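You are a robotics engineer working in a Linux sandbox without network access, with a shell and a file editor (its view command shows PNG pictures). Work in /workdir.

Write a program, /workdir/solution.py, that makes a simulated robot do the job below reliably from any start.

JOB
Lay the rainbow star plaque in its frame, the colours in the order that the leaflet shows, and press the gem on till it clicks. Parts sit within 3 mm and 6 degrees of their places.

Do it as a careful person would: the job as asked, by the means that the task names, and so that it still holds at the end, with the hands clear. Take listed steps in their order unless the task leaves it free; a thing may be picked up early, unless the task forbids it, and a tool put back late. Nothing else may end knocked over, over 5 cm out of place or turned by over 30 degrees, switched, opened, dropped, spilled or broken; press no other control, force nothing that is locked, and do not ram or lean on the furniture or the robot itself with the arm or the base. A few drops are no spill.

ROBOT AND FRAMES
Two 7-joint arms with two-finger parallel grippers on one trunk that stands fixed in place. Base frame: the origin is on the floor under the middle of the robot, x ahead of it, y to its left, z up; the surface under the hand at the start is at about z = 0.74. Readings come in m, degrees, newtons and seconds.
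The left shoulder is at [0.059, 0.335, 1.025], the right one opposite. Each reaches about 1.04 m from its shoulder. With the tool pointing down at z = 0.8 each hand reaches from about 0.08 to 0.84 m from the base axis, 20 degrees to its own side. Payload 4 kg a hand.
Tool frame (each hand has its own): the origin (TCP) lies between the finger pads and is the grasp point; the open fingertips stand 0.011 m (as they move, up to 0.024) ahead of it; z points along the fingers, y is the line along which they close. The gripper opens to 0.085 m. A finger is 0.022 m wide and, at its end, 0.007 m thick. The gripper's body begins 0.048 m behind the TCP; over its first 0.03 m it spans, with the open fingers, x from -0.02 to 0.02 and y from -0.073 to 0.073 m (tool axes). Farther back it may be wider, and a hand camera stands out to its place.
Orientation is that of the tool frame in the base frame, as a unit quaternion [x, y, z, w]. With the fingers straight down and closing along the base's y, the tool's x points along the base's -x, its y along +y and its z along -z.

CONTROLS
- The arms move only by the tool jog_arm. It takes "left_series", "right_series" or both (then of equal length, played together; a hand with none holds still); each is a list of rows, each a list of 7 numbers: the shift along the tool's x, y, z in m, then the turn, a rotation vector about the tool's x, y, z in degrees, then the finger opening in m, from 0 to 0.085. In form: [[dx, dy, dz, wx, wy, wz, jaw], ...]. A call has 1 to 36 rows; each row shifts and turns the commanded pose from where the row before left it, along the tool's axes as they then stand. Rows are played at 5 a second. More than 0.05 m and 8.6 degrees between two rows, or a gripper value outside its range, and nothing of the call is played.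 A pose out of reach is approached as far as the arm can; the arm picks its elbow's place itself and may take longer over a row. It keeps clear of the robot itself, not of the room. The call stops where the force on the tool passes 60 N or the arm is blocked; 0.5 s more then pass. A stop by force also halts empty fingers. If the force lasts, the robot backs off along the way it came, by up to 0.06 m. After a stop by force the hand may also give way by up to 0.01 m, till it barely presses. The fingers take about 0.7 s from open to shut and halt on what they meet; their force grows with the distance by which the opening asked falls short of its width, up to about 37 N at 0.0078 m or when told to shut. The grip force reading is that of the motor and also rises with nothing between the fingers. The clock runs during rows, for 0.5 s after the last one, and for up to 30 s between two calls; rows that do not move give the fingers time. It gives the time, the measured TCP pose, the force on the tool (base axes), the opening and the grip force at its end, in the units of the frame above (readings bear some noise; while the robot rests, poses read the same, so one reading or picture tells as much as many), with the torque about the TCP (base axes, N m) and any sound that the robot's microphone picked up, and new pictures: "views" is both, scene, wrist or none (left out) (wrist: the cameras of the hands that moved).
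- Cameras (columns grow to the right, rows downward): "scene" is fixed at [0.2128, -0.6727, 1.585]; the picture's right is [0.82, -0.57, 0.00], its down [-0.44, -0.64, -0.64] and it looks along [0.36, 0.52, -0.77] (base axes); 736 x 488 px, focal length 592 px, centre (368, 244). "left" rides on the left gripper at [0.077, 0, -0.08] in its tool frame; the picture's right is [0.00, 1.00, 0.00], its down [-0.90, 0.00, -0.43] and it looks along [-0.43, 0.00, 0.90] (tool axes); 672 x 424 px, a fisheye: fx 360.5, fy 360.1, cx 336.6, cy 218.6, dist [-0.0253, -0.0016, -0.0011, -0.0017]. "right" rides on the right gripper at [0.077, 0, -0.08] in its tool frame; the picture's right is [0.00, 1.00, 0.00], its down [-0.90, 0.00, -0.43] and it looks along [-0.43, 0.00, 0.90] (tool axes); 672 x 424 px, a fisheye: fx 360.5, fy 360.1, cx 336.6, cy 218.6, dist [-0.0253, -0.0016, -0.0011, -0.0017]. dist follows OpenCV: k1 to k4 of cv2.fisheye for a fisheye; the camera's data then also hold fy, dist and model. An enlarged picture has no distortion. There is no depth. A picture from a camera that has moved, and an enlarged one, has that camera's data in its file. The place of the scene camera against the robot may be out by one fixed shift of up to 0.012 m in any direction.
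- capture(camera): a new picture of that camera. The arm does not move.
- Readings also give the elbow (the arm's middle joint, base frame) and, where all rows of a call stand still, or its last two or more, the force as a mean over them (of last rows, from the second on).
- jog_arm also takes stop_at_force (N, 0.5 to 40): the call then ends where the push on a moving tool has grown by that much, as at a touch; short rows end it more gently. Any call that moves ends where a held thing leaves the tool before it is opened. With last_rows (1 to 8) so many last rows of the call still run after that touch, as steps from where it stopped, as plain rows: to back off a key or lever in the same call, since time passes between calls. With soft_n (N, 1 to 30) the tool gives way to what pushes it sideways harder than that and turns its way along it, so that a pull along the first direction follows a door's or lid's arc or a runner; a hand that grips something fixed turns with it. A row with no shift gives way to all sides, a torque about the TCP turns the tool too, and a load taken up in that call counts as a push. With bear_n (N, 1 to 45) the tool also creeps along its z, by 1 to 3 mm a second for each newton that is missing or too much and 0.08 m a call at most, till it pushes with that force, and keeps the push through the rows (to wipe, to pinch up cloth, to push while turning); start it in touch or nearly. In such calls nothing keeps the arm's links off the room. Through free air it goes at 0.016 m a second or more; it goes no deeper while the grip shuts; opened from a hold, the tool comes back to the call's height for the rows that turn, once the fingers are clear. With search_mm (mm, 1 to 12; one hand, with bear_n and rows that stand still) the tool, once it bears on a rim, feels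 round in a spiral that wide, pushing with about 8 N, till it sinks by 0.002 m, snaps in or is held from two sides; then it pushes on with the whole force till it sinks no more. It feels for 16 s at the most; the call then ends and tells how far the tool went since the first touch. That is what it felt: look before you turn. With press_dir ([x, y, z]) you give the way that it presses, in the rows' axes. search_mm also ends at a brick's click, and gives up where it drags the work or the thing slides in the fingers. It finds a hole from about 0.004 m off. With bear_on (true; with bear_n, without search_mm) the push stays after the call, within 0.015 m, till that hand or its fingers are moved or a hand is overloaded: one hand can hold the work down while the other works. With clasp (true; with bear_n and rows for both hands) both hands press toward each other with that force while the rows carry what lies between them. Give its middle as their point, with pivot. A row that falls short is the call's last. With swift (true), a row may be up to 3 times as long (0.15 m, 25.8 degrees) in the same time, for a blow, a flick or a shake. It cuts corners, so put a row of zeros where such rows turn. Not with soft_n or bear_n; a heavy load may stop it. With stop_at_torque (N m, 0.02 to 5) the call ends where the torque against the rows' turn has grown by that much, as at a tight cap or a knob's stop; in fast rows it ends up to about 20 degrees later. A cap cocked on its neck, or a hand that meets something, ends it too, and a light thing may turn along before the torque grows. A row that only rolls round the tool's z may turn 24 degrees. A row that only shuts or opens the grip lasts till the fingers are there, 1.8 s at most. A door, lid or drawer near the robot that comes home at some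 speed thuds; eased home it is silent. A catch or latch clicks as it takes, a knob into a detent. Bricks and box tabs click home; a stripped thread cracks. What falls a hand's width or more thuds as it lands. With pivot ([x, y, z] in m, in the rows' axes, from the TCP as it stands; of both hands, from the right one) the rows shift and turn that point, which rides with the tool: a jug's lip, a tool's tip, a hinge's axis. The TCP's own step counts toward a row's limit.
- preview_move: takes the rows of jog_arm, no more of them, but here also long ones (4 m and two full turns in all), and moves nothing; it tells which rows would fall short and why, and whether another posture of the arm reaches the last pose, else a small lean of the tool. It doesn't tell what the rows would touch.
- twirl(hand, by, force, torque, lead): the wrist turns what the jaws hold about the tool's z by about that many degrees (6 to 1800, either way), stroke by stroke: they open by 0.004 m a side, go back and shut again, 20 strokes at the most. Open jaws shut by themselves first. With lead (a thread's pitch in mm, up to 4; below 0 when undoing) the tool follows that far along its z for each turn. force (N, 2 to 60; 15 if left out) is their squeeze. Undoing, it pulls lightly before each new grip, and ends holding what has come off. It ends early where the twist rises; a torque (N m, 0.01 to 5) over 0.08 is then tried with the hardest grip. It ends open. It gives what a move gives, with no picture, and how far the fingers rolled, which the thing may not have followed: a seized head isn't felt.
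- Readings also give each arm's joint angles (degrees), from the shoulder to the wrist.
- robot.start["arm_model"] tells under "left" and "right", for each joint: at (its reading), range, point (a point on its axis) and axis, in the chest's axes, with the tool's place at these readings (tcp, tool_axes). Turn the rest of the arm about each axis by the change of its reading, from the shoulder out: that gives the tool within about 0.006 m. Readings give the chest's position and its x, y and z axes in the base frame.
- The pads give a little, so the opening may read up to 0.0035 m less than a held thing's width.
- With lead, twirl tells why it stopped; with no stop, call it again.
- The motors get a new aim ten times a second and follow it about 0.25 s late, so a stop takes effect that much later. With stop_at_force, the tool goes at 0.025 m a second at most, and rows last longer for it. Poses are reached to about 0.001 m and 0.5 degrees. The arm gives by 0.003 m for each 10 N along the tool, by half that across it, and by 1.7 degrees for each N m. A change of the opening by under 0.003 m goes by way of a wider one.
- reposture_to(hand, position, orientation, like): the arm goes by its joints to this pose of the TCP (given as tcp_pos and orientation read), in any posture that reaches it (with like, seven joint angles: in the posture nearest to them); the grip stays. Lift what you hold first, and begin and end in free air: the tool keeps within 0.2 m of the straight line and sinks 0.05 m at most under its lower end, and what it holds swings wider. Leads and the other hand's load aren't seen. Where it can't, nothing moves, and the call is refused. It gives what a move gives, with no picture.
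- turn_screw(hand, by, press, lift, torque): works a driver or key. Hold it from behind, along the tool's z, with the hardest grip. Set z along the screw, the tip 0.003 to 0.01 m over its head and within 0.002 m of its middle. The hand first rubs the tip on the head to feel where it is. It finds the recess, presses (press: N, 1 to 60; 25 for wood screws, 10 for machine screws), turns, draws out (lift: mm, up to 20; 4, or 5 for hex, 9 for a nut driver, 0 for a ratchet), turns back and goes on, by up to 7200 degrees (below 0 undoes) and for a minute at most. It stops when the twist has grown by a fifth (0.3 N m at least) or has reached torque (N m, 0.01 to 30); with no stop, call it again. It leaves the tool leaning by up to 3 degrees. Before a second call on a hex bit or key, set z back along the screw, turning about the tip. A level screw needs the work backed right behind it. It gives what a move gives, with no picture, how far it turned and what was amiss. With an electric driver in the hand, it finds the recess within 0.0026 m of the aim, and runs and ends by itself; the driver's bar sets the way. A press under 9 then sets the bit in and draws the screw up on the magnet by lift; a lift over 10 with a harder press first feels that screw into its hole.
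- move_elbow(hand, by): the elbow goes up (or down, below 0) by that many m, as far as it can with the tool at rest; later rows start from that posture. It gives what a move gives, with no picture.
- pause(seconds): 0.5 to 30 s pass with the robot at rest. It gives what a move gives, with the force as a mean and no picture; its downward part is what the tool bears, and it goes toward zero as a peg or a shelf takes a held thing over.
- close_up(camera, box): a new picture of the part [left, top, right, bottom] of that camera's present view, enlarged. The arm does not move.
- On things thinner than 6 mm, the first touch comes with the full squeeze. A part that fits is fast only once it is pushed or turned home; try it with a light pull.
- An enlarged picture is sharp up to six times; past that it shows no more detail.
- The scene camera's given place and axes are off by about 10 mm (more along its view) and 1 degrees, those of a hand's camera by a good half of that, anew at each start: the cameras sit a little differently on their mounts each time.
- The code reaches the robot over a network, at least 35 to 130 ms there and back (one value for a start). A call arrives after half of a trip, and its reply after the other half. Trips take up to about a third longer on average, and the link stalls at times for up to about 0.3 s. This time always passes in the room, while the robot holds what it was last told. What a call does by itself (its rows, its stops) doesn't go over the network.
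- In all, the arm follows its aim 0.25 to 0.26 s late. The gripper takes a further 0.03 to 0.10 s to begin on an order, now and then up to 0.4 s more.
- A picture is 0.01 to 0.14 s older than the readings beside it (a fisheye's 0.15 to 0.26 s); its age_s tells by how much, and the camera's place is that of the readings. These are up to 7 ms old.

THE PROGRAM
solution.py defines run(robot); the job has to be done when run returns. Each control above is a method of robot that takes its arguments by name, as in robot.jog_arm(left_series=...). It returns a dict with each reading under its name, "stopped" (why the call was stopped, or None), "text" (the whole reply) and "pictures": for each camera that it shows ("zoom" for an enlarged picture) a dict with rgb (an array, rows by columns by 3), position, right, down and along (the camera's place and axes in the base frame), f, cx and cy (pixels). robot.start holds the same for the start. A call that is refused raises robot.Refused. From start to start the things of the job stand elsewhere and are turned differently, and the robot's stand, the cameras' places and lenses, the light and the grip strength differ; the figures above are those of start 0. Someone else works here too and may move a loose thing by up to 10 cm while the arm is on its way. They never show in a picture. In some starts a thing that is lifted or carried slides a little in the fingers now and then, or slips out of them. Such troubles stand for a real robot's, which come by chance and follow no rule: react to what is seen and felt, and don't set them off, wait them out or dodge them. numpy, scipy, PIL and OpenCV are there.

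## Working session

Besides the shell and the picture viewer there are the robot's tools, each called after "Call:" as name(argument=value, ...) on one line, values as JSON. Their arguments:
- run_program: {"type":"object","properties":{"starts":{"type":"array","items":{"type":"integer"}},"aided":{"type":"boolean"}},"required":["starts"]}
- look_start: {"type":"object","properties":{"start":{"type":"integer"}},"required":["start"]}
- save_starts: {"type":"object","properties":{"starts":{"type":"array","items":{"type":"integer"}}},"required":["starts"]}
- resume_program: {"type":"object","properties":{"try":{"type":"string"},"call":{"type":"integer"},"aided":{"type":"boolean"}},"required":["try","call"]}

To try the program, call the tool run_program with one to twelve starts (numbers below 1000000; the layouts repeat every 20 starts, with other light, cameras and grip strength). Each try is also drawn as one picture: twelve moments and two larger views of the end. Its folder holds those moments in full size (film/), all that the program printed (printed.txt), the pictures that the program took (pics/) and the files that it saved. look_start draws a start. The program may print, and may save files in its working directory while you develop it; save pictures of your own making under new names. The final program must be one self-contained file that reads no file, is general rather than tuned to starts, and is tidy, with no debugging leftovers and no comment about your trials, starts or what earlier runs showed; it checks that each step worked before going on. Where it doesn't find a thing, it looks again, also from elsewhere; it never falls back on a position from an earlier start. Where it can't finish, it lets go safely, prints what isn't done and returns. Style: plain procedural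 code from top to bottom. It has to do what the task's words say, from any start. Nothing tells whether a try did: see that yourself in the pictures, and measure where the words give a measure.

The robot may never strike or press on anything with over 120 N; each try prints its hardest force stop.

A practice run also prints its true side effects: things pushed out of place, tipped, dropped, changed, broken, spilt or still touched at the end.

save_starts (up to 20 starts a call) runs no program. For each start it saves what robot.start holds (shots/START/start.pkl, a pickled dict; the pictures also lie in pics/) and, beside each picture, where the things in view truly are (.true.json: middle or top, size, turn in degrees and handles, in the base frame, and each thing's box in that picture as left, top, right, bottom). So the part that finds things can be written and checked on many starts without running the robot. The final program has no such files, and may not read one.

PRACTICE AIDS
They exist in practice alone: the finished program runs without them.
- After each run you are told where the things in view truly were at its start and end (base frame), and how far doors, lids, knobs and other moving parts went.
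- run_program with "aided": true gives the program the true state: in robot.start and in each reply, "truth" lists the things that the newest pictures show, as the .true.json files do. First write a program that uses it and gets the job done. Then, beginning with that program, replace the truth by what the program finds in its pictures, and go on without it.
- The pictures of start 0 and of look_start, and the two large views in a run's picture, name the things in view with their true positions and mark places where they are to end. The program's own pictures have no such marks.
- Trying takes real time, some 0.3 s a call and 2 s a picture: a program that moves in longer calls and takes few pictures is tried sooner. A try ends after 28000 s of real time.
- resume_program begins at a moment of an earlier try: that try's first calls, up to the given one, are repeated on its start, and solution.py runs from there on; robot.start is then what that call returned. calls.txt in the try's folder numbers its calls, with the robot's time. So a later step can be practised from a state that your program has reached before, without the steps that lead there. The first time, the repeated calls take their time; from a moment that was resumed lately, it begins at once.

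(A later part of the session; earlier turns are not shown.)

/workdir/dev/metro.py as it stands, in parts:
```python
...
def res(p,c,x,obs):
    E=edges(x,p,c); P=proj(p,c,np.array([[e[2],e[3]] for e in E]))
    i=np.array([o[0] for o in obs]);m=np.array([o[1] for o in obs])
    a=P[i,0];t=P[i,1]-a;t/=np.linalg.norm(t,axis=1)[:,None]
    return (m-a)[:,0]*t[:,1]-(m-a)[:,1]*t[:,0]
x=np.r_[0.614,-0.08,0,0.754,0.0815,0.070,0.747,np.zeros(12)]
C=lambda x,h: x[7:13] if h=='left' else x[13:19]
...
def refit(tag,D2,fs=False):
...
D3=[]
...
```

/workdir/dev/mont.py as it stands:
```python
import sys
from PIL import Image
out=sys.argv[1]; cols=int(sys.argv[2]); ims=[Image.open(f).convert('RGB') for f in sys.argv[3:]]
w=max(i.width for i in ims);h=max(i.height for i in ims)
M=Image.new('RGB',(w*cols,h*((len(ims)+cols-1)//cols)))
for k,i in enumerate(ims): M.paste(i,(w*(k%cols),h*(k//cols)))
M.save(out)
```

```bash
cd /workdir; cat >> dev/metro.py <<'EOF'
refit('tcp pos, cam axes, f',D3,True)
EOF
python3 dev/metro.py | sed -n '/cam axes, f/,$p'; python3 -c "
import pickle,numpy as np
from scipy.spatial.transform import Rotation as Rot
np.set_printoptions(suppress=True,linewidth=200)
Rc=np.array([[0,1,0],[-0.9028,0,-0.43],[-0.43,0,0.9028]]).T
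for s in range(20):
    st=pickle.load(open(f'shots/{s}/start.pkl','rb'))
    o=[]
    for h in ('left','right'):
        p=st['pictures'][h];Rt=Rot.from_quat(st[h+'_orientation']).as_matrix()
        o+=[np.round(Rt.T@(p['position']-st[h+'_tcp_pos'])*1000,1),np.round(Rt.T@p['along'],3),p['f'],p['cx'],p['cy']]
    print(s,*o, p['dist'],p['rgb'].shape,st['pictures']['scene']['f'])
"
```

```text
tcp pos, cam axes, f [613.92 -80.01   1.94 755.01  81.83  69.89 750.18   1.94  -0.22  -5.43   6.37   6.85   6.58   0.8   -5.54  -3.4   -0.14  -5.73  -2.81  -7.13  -2.91] 0.26852504373481967 0.5297034852158388
[[ 0.18 -0.08  0.14  0.07  0.13 -0.09 -0.11  0.39  0.01  0.08 -0.26  0.02 -0.1   0.04  0.05 -0.03  0.06  0.03]
 [ 0.06 -0.06 -0.16  0.27 -0.12 -0.14 -0.07  0.03 -0.16  0.24  0.12 -0.14  0.02  0.05  0.22  0.21 -0.05 -0.1 ]
 [-0.48 -0.59 -1.03 -0.38 -0.36 -0.4  -0.63 -0.28 -0.73  0.55  0.58  0.5   1.07  0.98  0.74  0.14  0.79  0.29]
 [ 0.01  0.01 -0.02  0.12 -0.06 -0.13  0.2  -0.47 -0.08 -0.13  0.01 -0.01 -0.26 -0.08  0.14  0.36 -0.01 -0.1 ]] [0.13497597 0.14246403 0.63846744 0.17229978]
0 [ 77.3  -0.4 -79.8] [-0.43  -0.001  0.903] 360.5 336.6 218.6 [ 77.   -1.  -79.3] [-0.429 -0.001  0.903] 360.5 336.6 218.6 [-0.0253 -0.0016 -0.0011 -0.0017] (424, 672, 3) 591.9
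1 [ 77.4   0.2 -79.5] [-0.431 -0.001  0.902] 360.5 336.6 218.6 [ 77.5  -0.6 -79.2] [-0.431 -0.     0.902] 360.5 336.6 218.6 [-0.0253 -0.0016 -0.0011 -0.0017] (424, 672, 3) 670.4
2 [ 77.   -0.5 -79.9] [-0.43   0.002  0.903] 360.5 336.6 218.6 [ 76.5  -0.7 -79.4] [-0.429  0.002  0.903] 360.5 336.6 218.6 [-0.0253 -0.0016 -0.0011 -0.0017] (424, 672, 3) 670.4
3 [ 76.8  -0.1 -79.8] [-0.431  0.002  0.902] 360.5 336.6 218.6 [ 76.1   0.5 -79.6] [-0.431  0.003  0.902] 360.5 336.6 218.6 [-0.0253 -0.0016 -0.0011 -0.0017] (424, 672, 3) 555.8
4 [ 77.1  -0.1 -79.6] [-0.43  -0.001  0.903] 360.5 336.6 218.6 [ 76.4   0.5 -79.2] [-0.43  -0.001  0.903] 360.5 336.6 218.6 [-0.0253 -0.0016 -0.0011 -0.0017] (424, 672, 3) 670.4
5 [ 77.1   0.2 -79.9] [-0.429 -0.001  0.903] 360.5 336.6 218.6 [ 77.9   0.3 -79.3] [-0.429 -0.     0.903] 360.5 336.6 218.6 [-0.0253 -0.0016 -0.0011 -0.0017] (424, 672, 3) 639.2
6 [ 76.6   0.  -79.7] [-0.43   0.002  0.903] 360.5 336.6 218.6 [ 76.7   0.9 -79.1] [-0.431  0.003  0.902] 360.5 336.6 218.6 [-0.0253 -0.0016 -0.0011 -0.0017] (424, 672, 3) 670.4
7 [ 77.3   0.3 -79.8] [-0.43   0.001  0.903] 360.5 336.6 218.6 [ 77.6  -0.5 -79.4] [-0.43   0.001  0.903] 360.5 336.6 218.6 [-0.0253 -0.0016 -0.0011 -0.0017] (424, 672, 3) 670.4
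8 [ 76.5   0.  -79.9] [-0.43   0.     0.903] 360.5 336.6 218.6 [ 76.3   0.7 -78.9] [-0.431  0.     0.902] 360.5 336.6 218.6 [-0.0253 -0.0016 -0.0011 -0.0017] (424, 672, 3) 670.4
9 [ 76.8  -0.3 -79.8] [-0.43  -0.     0.903] 360.5 336.6 218.6 [ 76.2  -0.4 -79.4] [-0.431 -0.     0.903] 360.5 336.6 218.6 [-0.0253 -0.0016 -0.0011 -0.0017] (424, 672, 3) 594.2
10 [ 76.7  -0.4 -79.8] [-0.431  0.001  0.902] 360.5 336.6 218.6 [ 76.3  -0.4 -79.2] [-0.432  0.001  0.902] 360.5 336.6 218.6 [-0.0253 -0.0016 -0.0011 -0.0017] (424, 672, 3) 592.6
11 [ 76.7   0.2 -79.6] [-0.431 -0.     0.902] 360.5 336.6 218.6 [ 76.8   0.9 -79.3] [-0.431 -0.     0.902] 360.5 336.6 218.6 [-0.0253 -0.0016 -0.0011 -0.0017] (424, 672, 3) 632.6
12 [ 77.    0.2 -79.8] [-0.429 -0.     0.903] 360.5 336.6 218.6 [ 77.3  -0.4 -79.3] [-0.428 -0.001  0.904] 360.5 336.6 218.6 [-0.0253 -0.0016 -0.0011 -0.0017] (424, 672, 3) 601.6
13 [ 77.2   0.2 -79.6] [-0.432 -0.001  0.902] 360.5 336.6 218.6 [ 77.8  -0.1 -79.3] [-0.432 -0.001  0.902] 360.5 336.6 218.6 [-0.0253 -0.0016 -0.0011 -0.0017] (424, 672, 3) 566.2
14 [ 77.   -0.2 -78.9] [-0.431 -0.001  0.902] 360.5 336.6 218.6 [ 77.6  -0.9 -79.2] [-0.431 -0.001  0.902] 360.5 336.6 218.6 [-0.0253 -0.0016 -0.0011 -0.0017] (424, 672, 3) 658.8
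15 [ 77.3   0.2 -79.6] [-0.429  0.001  0.903] 360.5 336.6 218.6 [ 77.8   0.2 -79.1] [-0.429  0.002  0.903] 360.5 336.6 218.6 [-0.0253 -0.0016 -0.0011 -0.0017] (424, 672, 3) 670.4
16 [ 77.1   0.5 -80. ] [-0.43  -0.     0.903] 360.5 336.6 218.6 [ 77.7   0.2 -79.4] [-0.429  0.     0.903] 360.5 336.6 218.6 [-0.0253 -0.0016 -0.0011 -0.0017] (424, 672, 3) 660.0
17 [ 76.7   0.4 -79.9] [-0.431 -0.001  0.903] 360.5 336.6 218.6 [ 77.2   0.6 -79.4] [-0.431 -0.001  0.902] 360.5 336.6 218.6 [-0.0253 -0.0016 -0.0011 -0.0017] (424, 672, 3) 670.4
18 [ 77.    0.3 -79.6] [-0.43  -0.001  0.903] 360.5 336.6 218.6 [ 76.7   0.8 -79.5] [-0.428  0.001  0.904] 360.5 336.6 218.6 [-0.0253 -0.0016 -0.0011 -0.0017] (424, 672, 3) 670.4
19 [ 76.9  -0.1 -79.3] [-0.43  -0.001  0.903] 360.5 336.6 218.6 [ 77.6   0.4 -79.3] [-0.43  -0.001  0.903] 360.5 336.6 218.6 [-0.0253 -0.0016 -0.0011 -0.0017] (424, 672, 3) 670.4
```

```bash
cd /workdir; cat >> dev/metro.py <<'EOF'
print('--- per arm')
for tag,DD in (('cam',D),('tcp',D3),('mean',[(h,r,dict(p,position=(p['position']+q['position'])/2)) for (h,r,p),(_,_,q) in zip(D,D3)])):
  for H in ('left','right'):
    sel=[(p,o) for (h,r,p),o in zip(DD,O) if h==H]
    f=lambda y: np.concatenate([res(p,y[7:13],y,o) for p,o in sel])
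    s=least_squares(f,np.r_[x[:7],C(x,H)],loss='soft_l1',f_scale=0.5,x_scale=1e-3); y=s.x
    out=[]
    for p,o in sel:
        s2=least_squares(lambda u: res(p,y[7:13],np.r_[u[:4],y[4:6],y[6]+u[3]-y[3]],o),y[:4],loss='soft_l1',f_scale=0.5,x_scale=1e-3)
        out.append((s2.x-y[:4])*1000)
    print(tag,H,np.round(y*1000,2),np.median(abs(s.fun)).round(3),np.std(out,0).round(2))
EOF
python3 dev/metro.py | sed -n '/--- per arm/,$p'
```

```text
--- per arm
cam left [613.78 -80.31  -2.89 754.44  81.17  69.38 749.61   2.74  -0.47  -4.95   5.56   3.47  11.01] 0.253 [0.12 0.17 0.18 0.2 ]
cam right [613.88 -81.23   5.01 753.89  81.5   69.59 749.1    0.18  -5.91  -2.76  -1.52  -3.66  -6.23] 0.266 [0.11 0.11 0.34 0.21]
tcp left [613.9  -79.86   3.16 754.48  81.3   69.46 749.65   2.02  -0.46  -5.01   5.91   6.98   6.  ] 0.299 [0.11 0.14 0.27 0.14]
tcp right [613.98 -80.15  -0.89 755.19  81.46  69.56 750.39   0.85  -5.22  -3.16   0.32  -6.3   -0.69] 0.185 [0.13 0.12 0.22 0.14]
mean left [613.84 -80.09   0.23 754.44  81.25  69.42 749.62   2.38  -0.46  -4.99   5.75   5.23   8.4 ] 0.25 [0.1  0.13 0.18 0.16]
mean right [613.93 -80.69   2.   754.53  81.48  69.58 749.74   0.5   -5.57  -2.96  -0.62  -4.94  -3.4 ] 0.169 [0.11 0.08 0.26 0.16]
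```

```bash
cd /workdir; cat > dev/base.py <<'EOF'
import numpy as np, pickle, time
from PIL import Image
from scipy.spatial.transform import Rotation as Rot
np.set_printoptions(suppress=True,linewidth=200)
DOWN = np.diag([-1.,1.,-1.])
S={'left':0.085,'right':0.085}; DATA={}
def pose(h):
    r=S['r']; return np.array(r[h+'_tcp_pos']), Rot.from_quat(r[h+'_orientation']).as_matrix()
def ori(yaw,tilt=0,roll=0):
    return Rot.from_euler('z',yaw,degrees=True).as_matrix()@Rot.from_euler('y',-tilt,degrees=True).as_matrix()@Rot.from_euler('x',roll,degrees=True).as_matrix()@DOWN
def rep(h,p,R,tag):
    p1,R1=pose(h);r=S['r']
    print(tag,h,p1,'err',np.round((p1-p)*1000,2),np.round(np.degrees(Rot.from_matrix(R1@R.T).as_rotvec()),2),r['stopped'],'F',r[h+'_force'],r[h+'_gripper_width'],r[h+'_gripper_force'],'t',r['t'])
def go(h,way,jaw=None,still=2,step=0.04,tag='',**kw):
    if jaw is not None: S[h]=jaw
    p0,R0=pose(h); rows=[]
    for p,R in way:
        p=np.array(p,float)
        rv=Rot.from_matrix(R0.T@R).as_rotvec()
        n=int(max(1,np.ceil(np.linalg.norm(p-p0)/step),np.ceil(np.degrees(np.linalg.norm(rv))/8)))
        Rc=R0
        for i in range(n):
            rows.append([*(Rc.T@(p-p0)/n),*np.degrees(rv/n),S[h]]); Rc=Rc@Rot.from_rotvec(rv/n).as_matrix()
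        p0,R0=p,R
    rows+=[[0]*6+[S[h]]]*still
    S['r']=S['robot'].jog_arm(**{h+'_series':[[float(v) for v in r] for r in rows]},**kw)
    rep(h,p,R,tag)
    return S['r']
def move(h,p,R,jaw=None,**kw): return go(h,[(p,R)],jaw,**kw)
def jaw(h,w,n=3):
    S[h]=w; S['r']=S['robot'].jog_arm(**{h+'_series':[[0]*6+[w]]*n}); rep(h,*pose(h),'jaw')
def zoom(h,box,name):
    r=S['robot'].close_up(camera=h,box=box); p=r['pictures']['zoom']
    Image.fromarray(p['rgb']).save(name+'.png'); DATA[name]=(h,{k:v for k,v in S['r'].items() if k!='pictures'},p)
    pickle.dump(DATA,open('data.pkl','wb'))
def cap(h,name):
    r=S['robot'].capture(camera=h); p=r['pictures'][h]
    Image.fromarray(p['rgb']).save(name+'.png'); DATA[name]=(h,{k:v for k,v in S['r'].items() if k!='pictures'},p)
    pickle.dump(DATA,open('data.pkl','wb'))
EOF
cat > dev/explore3.py <<'EOF'
def run(robot):
    S['r']=robot.start; S['robot']=robot; h='right'
    move('left',[0.40,0.42,1.05],ori(0))
    R=ori(0)
    move(h,[0.36,-0.1,0.85],R)
    for w in (0.085,0.06,0.045,0.034,0.026,0.0):
        move(h,[0.36,-0.1,0.775],R,w)
        r=move(h,[0.36,-0.1,0.745],R,step=0.002,still=0,stop_at_force=3,tag='touch')
        if w==0.085: print(r['text'])
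        S['r']=robot.pause(seconds=0.5); rep(h,*pose(h),'pause')
    move(h,[0.36,-0.1,0.85],R,0.05)
    rng=np.random.default_rng(0)
    for k in range(6):
        p=np.array([0.614,-0.08,0.82])+np.r_[rng.uniform(-.05,.05,2),0]; R=ori(rng.uniform(-120,30))
        move(h,p+[0,0,0.04],R,tag='gross')
        move(h,p,R,step=0.01,tag='down')
        for j in range(3):
            if k%2: move(h,p,R,tag='  direct')
            else: go(h,[(p+[0,0,0.008],R),(p,R)],step=0.004,tag='  again')
        for j in range(2):
            move(h,pose(h)[0]-[0,0,0.004],pose(h)[1],step=0.002,tag='    sink')
    # white tile at (0.514,-0.245) yaw -28: sides run at -58 and 2
    R=ori(2); move(h,[0.514,-0.245,0.85],R,0.055); move(h,[0.514,-0.245,0.80],R); zoom(h,[240,160,440,360],'w0')
    move(h,[0.514,-0.245,0.769],R,step=0.01);move(h,[0.514,-0.245,0.769],R); zoom(h,[216,184,456,424],'w1')
    jaw(h,0.0); zoom(h,[216,184,456,424],'w2')
    move(h,[0.514,-0.245,0.83],R); zoom(h,[216,184,456,424],'w3'); cap(h,'w4')
    # corner at -90: centre (0.614,-0.14), long axis along x; sides at +-30
    R=ori(30); move(h,[0.614,-0.136,0.83],R); move(h,[0.614,-0.136,0.79],R); cap(h,'w5'); zoom(h,[124,0,548,424],'w6')
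    move(h,[0.614,-0.136,0.77],R,step=0.002,still=0,stop_at_force=3,tag='touch')
    move(h,pose(h)[0]+[0,0,0.001],R); zoom(h,[124,0,548,424],'w7')
    for j in range(5):
        move(h,pose(h)[0]+[0,-0.002,0],R,step=0.001,still=4,tag='push')
    zoom(h,[124,0,548,424],'w8')
    jaw(h,0.042); move(h,pose(h)[0]+[0,0,0.07],R); zoom(h,[124,0,548,424],'w9')
EOF
cat dev/base.py dev/explore3.py > solution.py
```

```text
(no output)
```

Call:
run_program(starts=[0])

```text
start 0: the program ran to its end; ended at 145 s after 90 calls; force stops 0; side effects: none; picture: runs/005_start0/film.png
truly, at the start (base frame, m): plaque frame middle [0.614, -0.08, 0.759], turned -90.0 degrees; low diamond tile middle [0.378, 0.112, 0.746], turned 110.0 degrees; tall diamond tile middle [0.634, 0.117, 0.75], turned 165.0 degrees; low diamond tile middle [0.371, 0.211, 0.746], turned 114.0 degrees; tall diamond tile middle [0.414, -0.237, 0.75], turned -107.0 degrees; low diamond tile middle [0.5, 0.09, 0.746], turned -125.0 degrees; tall diamond tile middle [0.387, 0.038, 0.75], turned 6.0 degrees; low diamond tile middle [0.453, -0.148, 0.746], turned 112.0 degrees; tall diamond tile middle [0.756, -0.373, 0.75], turned 51.0 degrees; low diamond tile middle [0.514, -0.245, 0.746], turned -28.0 degrees; tall diamond tile middle [0.531, 0.193, 0.75], turned 6.0 degrees; low diamond tile middle [0.538, -0.339, 0.746], turned 30.0 degrees; tall diamond tile middle [0.699, -0.282, 0.75], turned -33.0 degrees; centre gem middle [0.453, -0.439, 0.748], turned -142.0 degrees; faceted bead middle [0.509, 0.324, 0.76], turned -90.0 degrees; large bead middle [0.559, 0.324, 0.763], turned -90.0 degrees
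truly, at the end (base frame, m): plaque frame middle [0.613, -0.085, 0.759], turned -90.0 degrees; low diamond tile middle [0.378, 0.112, 0.746], turned 110.0 degrees; tall diamond tile middle [0.634, 0.117, 0.75], turned 165.0 degrees; low diamond tile middle [0.371, 0.211, 0.746], turned 114.0 degrees; tall diamond tile middle [0.414, -0.237, 0.75], turned -107.0 degrees; low diamond tile middle [0.5, 0.09, 0.746], turned -125.0 degrees; tall diamond tile middle [0.387, 0.038, 0.75], turned 6.0 degrees; low diamond tile middle [0.453, -0.148, 0.746], turned 112.0 degrees; tall diamond tile middle [0.756, -0.373, 0.75], turned 51.0 degrees; low diamond tile middle [0.612, -0.145, 0.756], turned 0.0 degrees; tall diamond tile middle [0.531, 0.193, 0.75], turned 6.0 degrees; low diamond tile middle [0.538, -0.339, 0.746], turned 30.0 degrees; tall diamond tile middle [0.699, -0.282, 0.75], turned -33.0 degrees; centre gem middle [0.453, -0.439, 0.748], turned -142.0 degrees; leaflet middle [0.83, -0.012, 0.873], turned -96.0 degrees; round bead middle [0.509, 0.376, 0.76], turned -90.0 degrees
434  0.8195] err [-0.07  0.28 -0.5 ] [-0.18 -0.18  0.35] None F [0.1, -0.5, -0.3] 0.0502 0.1 t 110.1
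    sink right [ 0.5815 -0.0433  0.8157] err [0.  0.1 0.2] [ 0.11 -0.04  0.  ] None F [-0.3, 0.1, -1.5] 0.0502 0.1 t 111.7
    sink right [ 0.5815 -0.0433  0.8115] err [ 0.   0.  -0.2] [0. 0. 0.] None F [0.4, -0.5, -0.1] 0.0502 0.0 t 113.2
 right [ 0.5122 -0.2447  0.8487] err [-1.8  0.3 -1.3] [-0.23 -0.12 -0.28] None F [-0.4, 0.4, 0.1] 0.0551 0.1 t 115.5
 right [ 0.5149 -0.2456  0.799 ] err [ 0.9 -0.6 -1. ] [-0.    0.23  0.18] None F [-0.4, -0.1, 0.9] 0.0551 0.0 t 116.9
 right [ 0.5138 -0.244   0.7711] err [-0.2  1.   2.1] [-0.    0.23  0.18] None F [0.5, 0.1, -0.1] 0.0551 0.1 t 119.0
 right [ 0.514  -0.2448  0.7687] err [ 0.   0.2 -0.3] [ 0.   -0.23 -0.17] None F [-1.2, 0.8, -0.7] 0.0551 0.1 t 120.2
jaw right [ 0.514  -0.2448  0.7689] err [0. 0. 0.] [0. 0. 0.] None F [0.1, 0.6, 1.5] 0.0343 36.4 t 122.1
 right [ 0.5168 -0.2466  0.8309] err [ 2.8 -1.6  0.9] [ 0.   -0.23 -0.17] None F [0.0, -0.7, -0.6] 0.0343 36.8 t 123.8
 right [ 0.6135 -0.1353  0.8284] err [-0.5  0.7 -1.6] [-0.31  0.27  0.27] None F [-0.4, 0.1, 0.1] 0.0343 37.3 t 126.2
 right [ 0.6141 -0.1355  0.7884] err [ 0.1  0.5 -1.6] [ 0.14 -0.08 -0.34] None F [0.5, -0.9, -0.6] 0.0343 36.5 t 127.4
touch right [ 0.6122 -0.1345  0.7789] err [-1.8  1.5  8.9] [ 0.14 -0.08  0.27] stopped in row 9 (right hand): the force on the tool changed by as much as was asked; the commanded pose now lies on the row's line, as far along as the tool got F [0.1, 0.2, 1.2] 0.0343 36.8 t 130.4
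 right [ 0.6122 -0.1346  0.7799] err [ 0.  -0.1  0. ] [ 0.14 -0.08 -0.34] None F [-0.3, -0.7, 1.0] 0.0343 37.2 t 131.5
push right [ 0.6127 -0.1368  0.78  ] err [ 0.5 -0.2  0.1] [-0.17  0.19  0.16] None F [-0.5, 0.2, -0.3] 0.0343 36.6 t 133.8
push right [ 0.6128 -0.1384  0.7794] err [ 0.1  0.4 -0.6] [0.11 0.03 0.27] None F [-0.4, -0.2, 0.3] 0.0343 36.8 t 135.8
push right [ 0.6127 -0.1399  0.7804] err [-0.1  0.5  1. ] [ 0.14 -0.08 -0.2 ] None F [0.3, -0.2, 0.2] 0.0343 37.1 t 137.7
push right [ 0.6132 -0.1424  0.7803] err [ 0.5 -0.5 -0.1] [ 0.14 -0.08 -0.34] None F [0.0, -0.7, 0.0] 0.0343 36.6 t 139.7
push right [ 0.6124 -0.145   0.7804] err [-0.8 -0.6  0.1] [-0.31  0.27  0.27] None F [-0.3, 0.3, 0.4] 0.0343 36.8 t 141.7
jaw right [ 0.6124 -0.1451  0.7804] err [0. 0. 0.] [0. 0. 0.] None F [0.2, 0.0, 0.0] 0.0421 0.1 t 143.4
 right [ 0.6115 -0.1431  0.851 ] err [-0.9  2.   0.6] [ 0.14 -0.08  0.27] None F [0.6, 0.5, -0.6] 0.0421 0.2 t 144.7
```

```bash
cd /workdir; cat runs/005_start0/printed.txt | cut -c1-170 | sed 's/right //'; cd runs/005_start0; python3 ../../dev/mont.py ../../pics/m.png 3 w1.png w2.png w3.png w6.png w8.png w9.png
```

```text
 left [0.4002 0.4199 1.0477] err [ 0.2 -0.1 -2.3] [0. 0. 0.] None F [-0.5, -0.1, -0.2] 0.0851 0.1 t 2.4
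 [ 0.3587 -0.1004  0.8467] err [-1.3 -0.4 -3.3] [0. 0. 0.] None F [-0.5, 0.6, -0.5] 0.0851 0.2 t 4.7
 [ 0.3604 -0.1006  0.7782] err [ 0.4 -0.6  3.2] [0. 0. 0.] None F [-0.1, 0.1, -0.2] 0.0851 0.1 t 6.1
touch [ 0.3608 -0.1007  0.7507] err [ 0.8 -0.7  5.7] [0. 0. 0.] stopped in row 16 (right hand): the force on the tool changed by as much as was asked; the commanded
t: 9.8
left_tcp_pos: [0.4001, 0.4199, 1.0477]
left_orientation: [0.0, 1.0, 0.0, 0.0]
left_force: [-0.3, 0.0, 0.5]
left_moment: [-0.01, 0.03, -0.02]
left_gripper_width: 0.0851
left_gripper_force: 0.0
left_joint angles: [-69.5, 18.1, -70.9, 97.6, 17.6, 76.9, 175.4]
left_elbow: [0.0946, 0.4484, 1.4288]
right_tcp_pos: [0.3608, -0.1007, 0.7507]
right_orientation: [0.0, 1.0, 0.0, 0.0]
right_force: [0.2, -1.2, 0.4]
right_moment: [0.0, 0.0, 0.01]
right_gripper_width: 0.0851
right_gripper_force: 0.2
right_joint angles: [9.7, 47.0, -40.0, 118.8, 55.1, 35.0, 90.9]
right_elbow: [0.3603, -0.2835, 1.3168]
joints allow a turn about the tool's z of: [360.0, -100.0]
chest position: [-0.0001, 0.0, 1.0249]
chest axes: [[1.0, 0.0, 0.0], [0.0, 1.0, 0.0], [0.0, 0.0, 1.0]]
stopped in row 16 (hand): the force on the tool changed by as much as was asked; the commanded pose now lies on the row's line, as far along as the tool got
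pause [ 0.3605 -0.0991  0.7511] err [0. 0. 0.] [0. 0. 0.] None F [0.6, -0.8, 0.2] 0.0851 0.4 t 10.8
 [ 0.3591 -0.1017  0.7749] err [-0.9 -1.7 -0.1] [ 0.   -0.11  0.  ] None F [0.4, 0.1, -0.1] 0.0604 0.0 t 12.0
touch [ 0.3609 -0.1007  0.7589] err [ 0.9 -0.7 13.9] [0. 0. 0.] stopped in row 10 (right hand): the force on the tool changed by as much as was asked; the commanded
pause [ 0.361  -0.1009  0.7589] err [0. 0. 0.] [0. 0. 0.] None F [0.8, 0.8, -0.1] 0.0604 0.1 t 15.5
 [ 0.3597 -0.1     0.7745] err [-0.3  0.  -0.5] [ 0.   -0.11  0.  ] None F [0.6, -0.6, 0.1] 0.0451 0.0 t 16.7
touch [ 0.3605 -0.0992  0.7617] err [ 0.5  0.8 16.7] [0. 0. 0.] stopped in row 9 (right hand): the force on the tool changed by as much as was asked; the commanded 
pause [ 0.3604 -0.0992  0.7617] err [0. 0. 0.] [0. 0. 0.] None F [-0.4, -0.3, -0.5] 0.0451 0.1 t 20.1
 [ 0.3616 -0.1002  0.7736] err [ 1.6 -0.2 -1.4] [0.23 0.23 0.  ] None F [0.4, -1.1, -0.6] 0.0336 0.1 t 21.2
touch [ 0.3593 -0.1002  0.7633] err [-0.7 -0.2 18.3] [0.11 0.23 0.  ] stopped in row 8 (right hand): the force on the tool changed by as much as was asked; the comm
pause [ 0.3592 -0.1003  0.7633] err [0. 0. 0.] [0. 0. 0.] None F [-0.4, 0.6, 0.0] 0.0336 0.0 t 24.5
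 [ 0.3592 -0.0993  0.7739] err [-0.8  0.7 -1.1] [-0.11 -0.23  0.  ] None F [-0.2, -0.2, 0.7] 0.0256 0.1 t 25.6
touch [ 0.3603 -0.0995  0.764 ] err [ 0.3  0.5 19. ] [-0.11 -0.23  0.  ] stopped in row 8 (right hand): the force on the tool changed by as much as was asked; the c
pause [ 0.3603 -0.0994  0.764 ] err [0. 0. 0.] [0. 0. 0.] None F [0.1, -0.4, 0.4] 0.0256 0.1 t 28.7
 [ 0.3589 -0.1005  0.7747] err [-1.1 -0.5 -0.3] [-0.11  0.46 -0.11] None F [0.2, 0.2, 0.2] 0.0002 30.1 t 29.9
touch [ 0.3609 -0.1006  0.7637] err [ 0.9 -0.6 18.7] [ 0.   -0.11 -0.11] stopped in row 8 (right hand): the force on the tool changed by as much as was asked; the c
pause [ 0.3606 -0.1004  0.7637] err [0. 0. 0.] [0. 0. 0.] None F [-0.1, 0.4, 0.1] 0.0002 29.9 t 33.1
 [ 0.3608 -0.0998  0.8499] err [ 0.8  0.2 -0.1] [0.   0.46 0.  ] None F [0.5, 0.3, -0.1] 0.0502 0.0 t 34.7
gross [ 0.6255 -0.1041  0.8611] err [-2.2  -1.08  1.1 ] [-0.1  -0.06  0.03] None F [0.4, -1.2, -0.6] 0.0502 0.1 t 38.7
down [ 0.6291 -0.1024  0.8194] err [ 1.4   0.62 -0.6 ] [-0.1  -0.06  0.03] None F [0.1, -0.5, -0.3] 0.0502 0.0 t 40.6
  again [ 0.6271 -0.1028  0.8204] err [-0.6   0.22  0.4 ] [-0.1  -0.06  0.03] None F [0.1, -0.2, -0.3] 0.0502 0.0 t 42.8
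  again [ 0.6284 -0.1035  0.8209] err [ 0.7  -0.48  0.9 ] [-0.1  -0.06  0.03] None F [-0.4, 0.3, -0.4] 0.0502 0.1 t 44.7
  again [ 0.6274 -0.1023  0.8194] err [-0.3   0.72 -0.6 ] [0.16 0.38 0.03] None F [-1.0, 0.9, 0.0] 0.0502 0.0 t 46.7
    sink [ 0.6275 -0.1022  0.8149] err [ 0.1  0.1 -0.5] [0. 0. 0.] None F [-0.8, -0.2, -0.5] 0.0502 0.0 t 48.2
    sink [ 0.627  -0.1014  0.8114] err [-0.5  0.8  0.5] [0. 0. 0.] None F [0.7, 0.4, -0.7] 0.0502 0.1 t 49.8
gross [ 0.566  -0.0488  0.8602] err [ 0.35 -0.13  0.2 ] [ 0.15 -0.21 -0.23] None F [0.2, 0.1, 0.0] 0.0502 0.1 t 54.2
down [ 0.5659 -0.0495  0.8201] err [ 0.25 -0.83  0.1 ] [ 0.13 -0.1   0.34] None F [0.0, 0.0, -0.7] 0.0502 0.1 t 56.1
  direct [ 0.5646 -0.0493  0.8197] err [-1.05 -0.63 -0.3 ] [-0.26  0.19 -0.23] None F [0.8, 0.2, -0.3] 0.0502 0.0 t 57.3
  direct [ 0.5668 -0.0481  0.8206] err [1.15 0.57 0.6 ] [ 0.13 -0.1  -0.23] None F [-0.1, -0.2, 0.1] 0.0502 0.0 t 58.6
  direct [ 0.5654 -0.0484  0.8197] err [-0.25  0.27 -0.3 ] [ 0.13 -0.1   0.34] None F [0.4, 0.4, 0.9] 0.0502 0.0 t 59.8
    sink [ 0.5651 -0.0486  0.8154] err [-0.3 -0.2 -0.3] [0. 0. 0.] None F [-0.3, 0.0, 0.3] 0.0502 0.1 t 61.3
    sink [ 0.5656 -0.0484  0.8111] err [ 0.5  0.2 -0.3] [0. 0. 0.] None F [0.8, -0.3, 0.1] 0.0502 0.1 t 62.9
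gross [ 0.6239 -0.0563  0.8608] err [-0.76  0.75  0.8 ] [-0.36  0.01 -0.19] None F [-0.4, 0.0, -0.5] 0.0502 0.1 t 65.2
down [ 0.625  -0.0571  0.8202] err [ 0.34 -0.05  0.2 ] [-0.08 -0.22 -0.08] None F [0.5, 0.5, 0.3] 0.0502 0.1 t 67.2
  again [ 0.6248 -0.0567  0.8198] err [ 0.14  0.35 -0.2 ] [ 0.18  0.18 -0.08] None F [0.1, 0.5, -0.5] 0.0502 0.0 t 69.2
  again [ 0.6259 -0.0572  0.819 ] err [ 1.24 -0.15 -1.  ] [0.29 0.14 0.39] None F [-0.2, 0.4, 0.3] 0.0502 0.2 t 71.3
  again [ 0.6234 -0.0572  0.8208] err [-1.26 -0.15  0.8 ] [-0.08 -0.22 -0.19] None F [0.5, 0.2, 0.7] 0.0502 0.0 t 73.5
    sink [ 0.6238 -0.0574  0.8157] err [ 0.4 -0.2 -1.1] [0. 0. 0.] None F [-0.9, 0.1, -0.6] 0.0502 0.0 t 75.0
    sink [ 0.6238 -0.0576  0.8121] err [ 0.  -0.2  0.4] [0. 0. 0.] None F [0.5, -0.4, 0.6] 0.0502 0.0 t 76.6
gross [ 0.6577 -0.0488  0.8606] err [ 0.19 -0.39  0.6 ] [-0.12  0.2   0.1 ] None F [0.5, 0.6, 0.4] 0.0502 0.1 t 79.7
down [ 0.6567 -0.0475  0.8197] err [-0.81  0.91 -0.3 ] [-0.12  0.2   0.1 ] None F [0.3, 0.2, -0.7] 0.0502 0.1 t 81.7
  direct [ 0.6575 -0.0475  0.8201] err [-0.01  0.91  0.1 ] [ 0.02 -0.26 -0.15] None F [-0.6, -0.6, -0.5] 0.0502 0.0 t 82.8
  direct [ 0.6571 -0.0494  0.8209] err [-0.41 -0.99  0.9 ] [ 0.02 -0.26 -0.15] None F [0.0, -0.7, -0.2] 0.0502 0.2 t 84.0
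  direct [ 0.6576 -0.0486  0.8206] err [ 0.09 -0.19  0.6 ] [-0.27  0.24  0.16] None F [0.1, 0.0, 0.5] 0.0502 0.0 t 85.2
    sink [ 0.6591 -0.0483  0.8158] err [ 1.5  0.3 -0.8] [ 0.1   0.06 -0.  ] None F [0.5, 0.4, -0.3] 0.0502 0.0 t 86.7
    sink [ 0.6588 -0.0485  0.812 ] err [-0.3 -0.2  0.2] [0. 0. 0.] None F [0.1, -0.1, -0.1] 0.0502 0.1 t 88.3
gross [ 0.6491 -0.1265  0.8591] err [-0.64  0.14 -0.9 ] [ 0.22 -0.14 -0.12] None F [-0.1, 0.6, 0.1] 0.0502 0.0 t 92.0
down [ 0.6504 -0.1257  0.8192] err [ 0.66  0.94 -0.8 ] [ 0.11 -0.01  0.34] None F [0.1, -0.6, 0.8] 0.0502 0.0 t 93.8
  again [ 0.6486 -0.1271  0.821 ] err [-1.14 -0.46  1.  ] [ 0.11 -0.01 -0.12] None F [1.0, -0.3, 0.6] 0.0502 0.1 t 95.9
  again [ 0.6514 -0.1274  0.8201] err [ 1.66 -0.76  0.1 ] [-0.32  0.26 -0.12] None F [0.6, 0.7, 0.4] 0.0502 0.1 t 97.9
  again [ 0.6482 -0.1273  0.8197] err [-1.54 -0.66 -0.3 ] [ 0.    0.   -0.12] None F [0.1, 0.4, 0.5] 0.0502 0.0 t 100.0
    sink [ 0.6483 -0.1274  0.8156] err [ 0.1 -0.1 -0.1] [0. 0. 0.] None F [0.3, 0.0, -0.5] 0.0502 0.0 t 101.6
    sink [ 0.6484 -0.1273  0.8114] err [ 0.1  0.1 -0.2] [0. 0. 0.] None F [0.5, 0.2, -0.1] 0.0502 0.0 t 103.1
gross [ 0.5812 -0.0449  0.8594] err [-0.37 -1.22 -0.6 ] [-0.18 -0.18  0.35] None F [-0.5, -0.7, 0.3] 0.0502 0.1 t 104.9
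down [ 0.5808 -0.0423  0.8208] err [-0.77  1.38  0.8 ] [-0.08 -0.22 -0.12] None F [0.8, -0.1, -0.4] 0.0502 0.2 t 106.7
  direct [ 0.582  -0.044   0.8204] err [ 0.43 -0.32  0.4 ] [ 0.29  0.14 -0.12] None F [-0.3, 0.3, 0.7] 0.0502 0.1 t 107.8
  direct [ 0.582  -0.0439  0.8205] err [ 0.43 -0.22  0.5 ] [ 0.29  0.14 -0.12] None F [0.0, -0.2, 0.0] 0.0502 0.2 t 109.0
  direct [ 0.5815 -0.0434  0.8195] err [-0.07  0.28 -0.5 ] [-0.18 -0.18  0.35] None F [0.1, -0.5, -0.3] 0.0502 0.1 t 110.1
    sink [ 0.5815 -0.0433  0.8157] err [0.  0.1 0.2] [ 0.11 -0.04  0.  ] None F [-0.3, 0.1, -1.5] 0.0502 0.1 t 111.7
    sink [ 0.5815 -0.0433  0.8115] err [ 0.   0.  -0.2] [0. 0. 0.] None F [0.4, -0.5, -0.1] 0.0502 0.0 t 113.2
 [ 0.5122 -0.2447  0.8487] err [-1.8  0.3 -1.3] [-0.23 -0.12 -0.28] None F [-0.4, 0.4, 0.1] 0.0551 0.1 t 115.5
 [ 0.5149 -0.2456  0.799 ] err [ 0.9 -0.6 -1. ] [-0.    0.23  0.18] None F [-0.4, -0.1, 0.9] 0.0551 0.0 t 116.9
 [ 0.5138 -0.244   0.7711] err [-0.2  1.   2.1] [-0.    0.23  0.18] None F [0.5, 0.1, -0.1] 0.0551 0.1 t 119.0
 [ 0.514  -0.2448  0.7687] err [ 0.   0.2 -0.3] [ 0.   -0.23 -0.17] None F [-1.2, 0.8, -0.7] 0.0551 0.1 t 120.2
jaw [ 0.514  -0.2448  0.7689] err [0. 0. 0.] [0. 0. 0.] None F [0.1, 0.6, 1.5] 0.0343 36.4 t 122.1
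 [ 0.5168 -0.2466  0.8309] err [ 2.8 -1.6  0.9] [ 0.   -0.23 -0.17] None F [0.0, -0.7, -0.6] 0.0343 36.8 t 123.8
 [ 0.6135 -0.1353  0.8284] err [-0.5  0.7 -1.6] [-0.31  0.27  0.27] None F [-0.4, 0.1, 0.1] 0.0343 37.3 t 126.2
 [ 0.6141 -0.1355  0.7884] err [ 0.1  0.5 -1.6] [ 0.14 -0.08 -0.34] None F [0.5, -0.9, -0.6] 0.0343 36.5 t 127.4
touch [ 0.6122 -0.1345  0.7789] err [-1.8  1.5  8.9] [ 0.14 -0.08  0.27] stopped in row 9 (right hand): the force on the tool changed by as much as was asked; the c
 [ 0.6122 -0.1346  0.7799] err [ 0.  -0.1  0. ] [ 0.14 -0.08 -0.34] None F [-0.3, -0.7, 1.0] 0.0343 37.2 t 131.5
push [ 0.6127 -0.1368  0.78  ] err [ 0.5 -0.2  0.1] [-0.17  0.19  0.16] None F [-0.5, 0.2, -0.3] 0.0343 36.6 t 133.8
push [ 0.6128 -0.1384  0.7794] err [ 0.1  0.4 -0.6] [0.11 0.03 0.27] None F [-0.4, -0.2, 0.3] 0.0343 36.8 t 135.8
push [ 0.6127 -0.1399  0.7804] err [-0.1  0.5  1. ] [ 0.14 -0.08 -0.2 ] None F [0.3, -0.2, 0.2] 0.0343 37.1 t 137.7
push [ 0.6132 -0.1424  0.7803] err [ 0.5 -0.5 -0.1] [ 0.14 -0.08 -0.34] None F [0.0, -0.7, 0.0] 0.0343 36.6 t 139.7
push [ 0.6124 -0.145   0.7804] err [-0.8 -0.6  0.1] [-0.31  0.27  0.27] None F [-0.3, 0.3, 0.4] 0.0343 36.8 t 141.7
jaw [ 0.6124 -0.1451  0.7804] err [0. 0. 0.] [0. 0. 0.] None F [0.2, 0.0, 0.0] 0.0421 0.1 t 143.4
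 [ 0.6115 -0.1431  0.851 ] err [-0.9  2.   0.6] [ 0.14 -0.08  0.27] None F [0.6, 0.5, -0.6] 0.0421 0.2 t 144.7
```

View /workdir/pics/m.png

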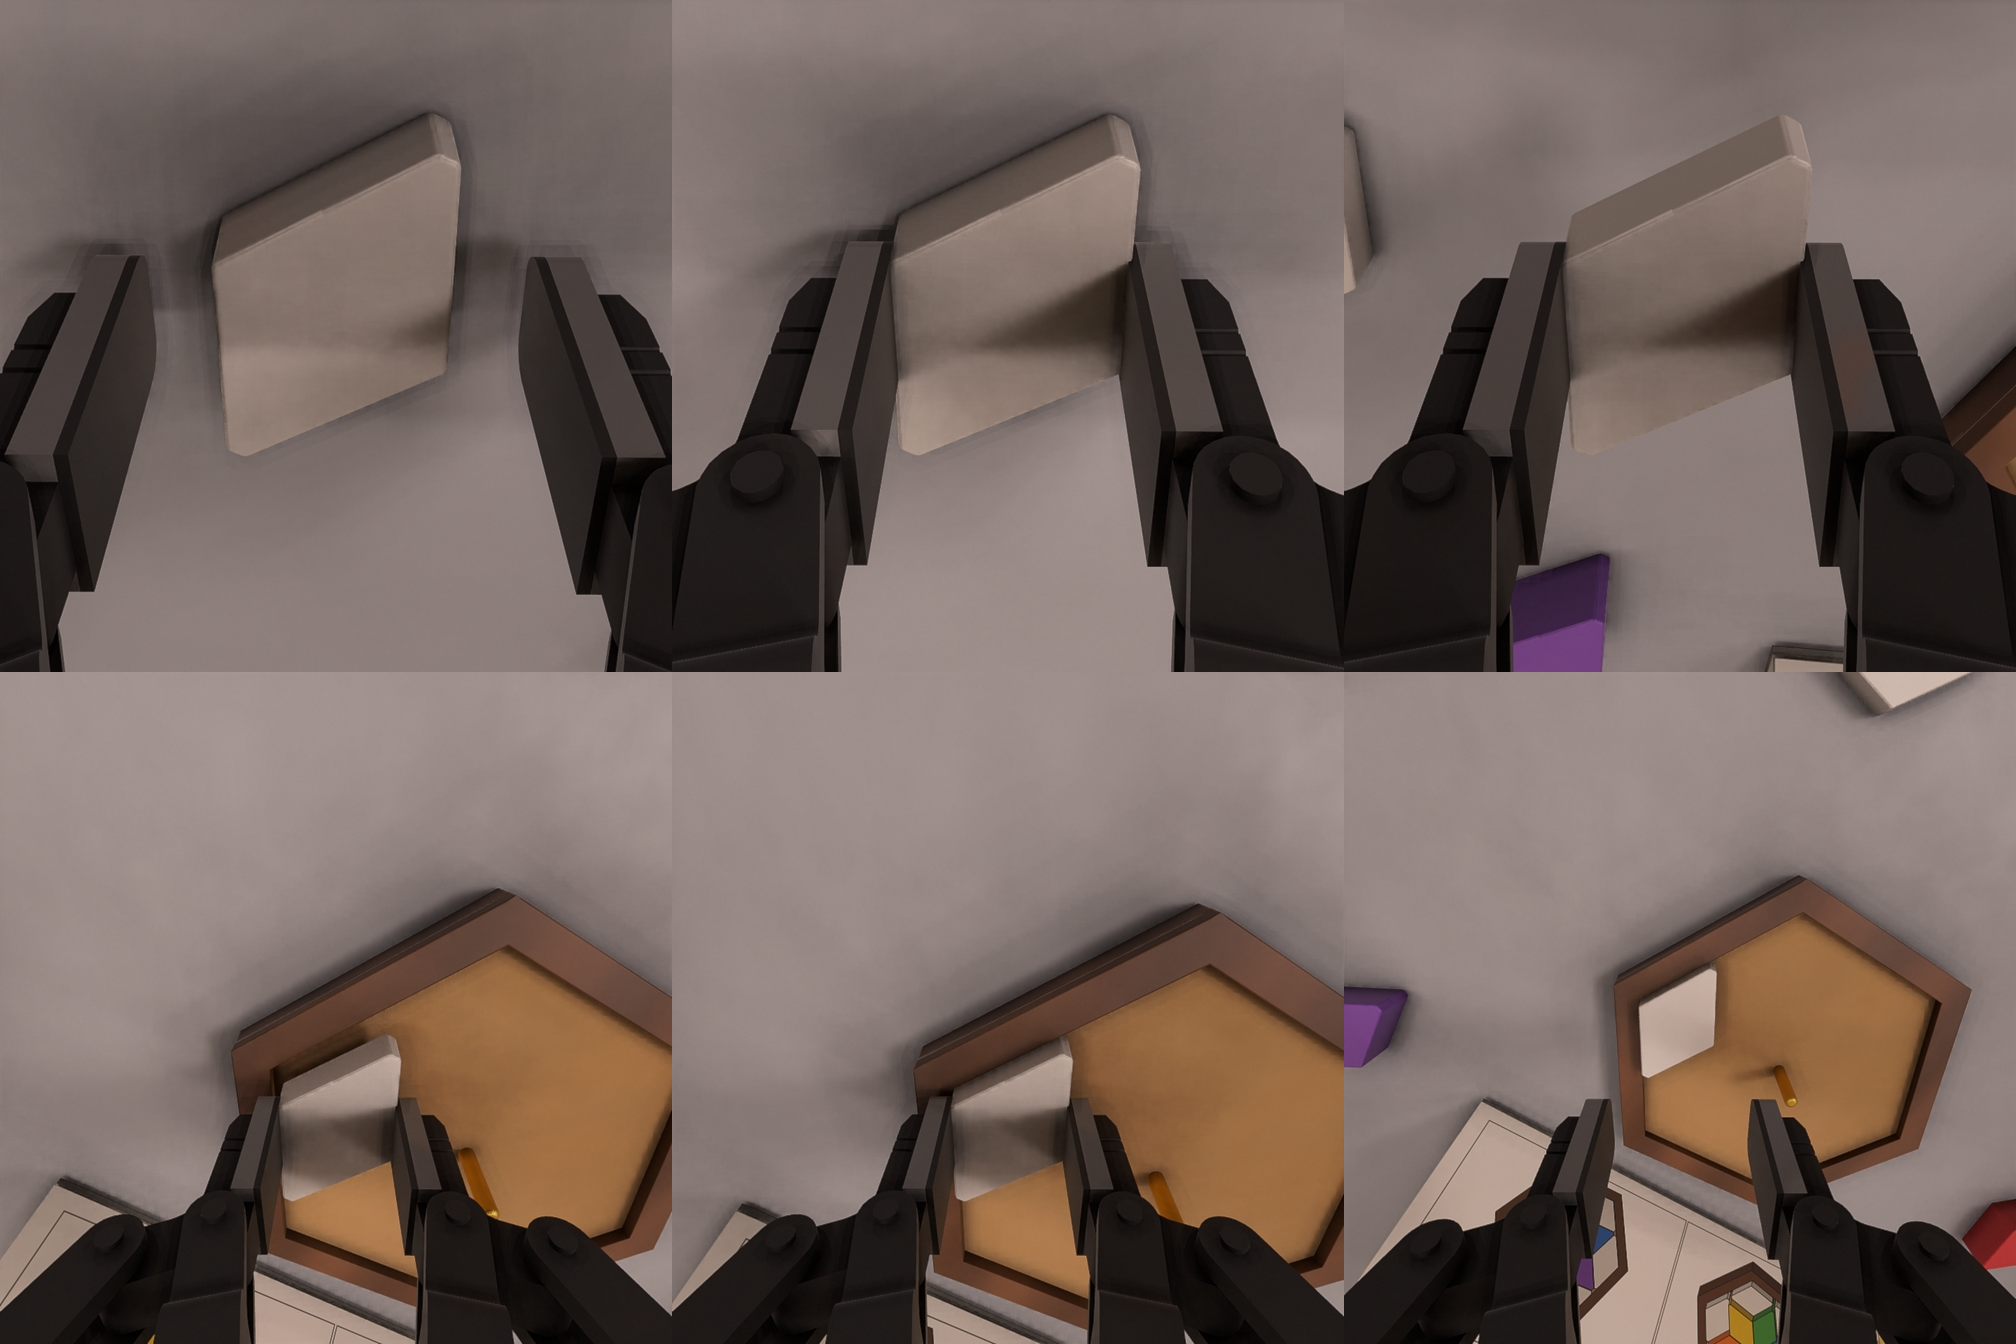

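```bash
cd /workdir; cat > dev/explore4.py <<'EOF'
def run(robot):
    S['r']=robot.start; S['robot']=robot; h='right'
    move('left',[0.40,0.42,1.05],ori(0))
    R=ori(0)
    move(h,[0.58,-0.1,0.87],R,0.034)
    c=np.zeros(3); p0,R0=pose(h)
    def step(d,n=1,still=2,w=(0,0,0),**kw):
        nonlocal c
        d=np.array(d,float)/1000; c=c+R@d
        S['r']=robot.jog_arm(right_series=[[*map(float,d/n),*[x/n for x in w],0.034]]*n+[[0]*6+[0.034]]*still,**kw)
        p,R1=pose(h)
        return tuple(np.round((p-p0-c)*1000,1).tolist())+tuple(np.round(np.degrees(Rot.from_matrix(R0.T@R1).as_rotvec()),1).tolist() if any(w) else ())
    print('still',[step([0,0,0]) for i in range(4)])
    print('tiny',[step([0.01,0,0]) for i in range(6)])
    print('x0.2',[step([0.2,0,0]) for i in range(12)])
    print('y0.2',[step([0,0.2,0]) for i in range(12)])
    print('z1',[step([0,0,1]) for i in range(12)])
    print('z-1',[step([0,0,-1]) for i in range(12)])
    print('z+-6',[step([0,0,6*(-1)**i]) for i in range(10)])
    print('z+-6 slow',[step([0,0,6*(-1)**i],n=10) for i in range(10)])
    print('z+-6 saf',[step([0,0,6*(-1)**i],n=3,stop_at_force=5) for i in range(10)])
    print('z+-6 long still',[step([0,0,6*(-1)**i],n=1,still=12) for i in range(8)])
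    print('rz',[step([0,0,0],w=(0,0,0.1)) for i in range(12)])
    print('rx',[step([0,0,0],w=(0.1,0,0)) for i in range(8)])
EOF
cat dev/base.py dev/explore4.py > solution.py
```

```text
(no output)
```

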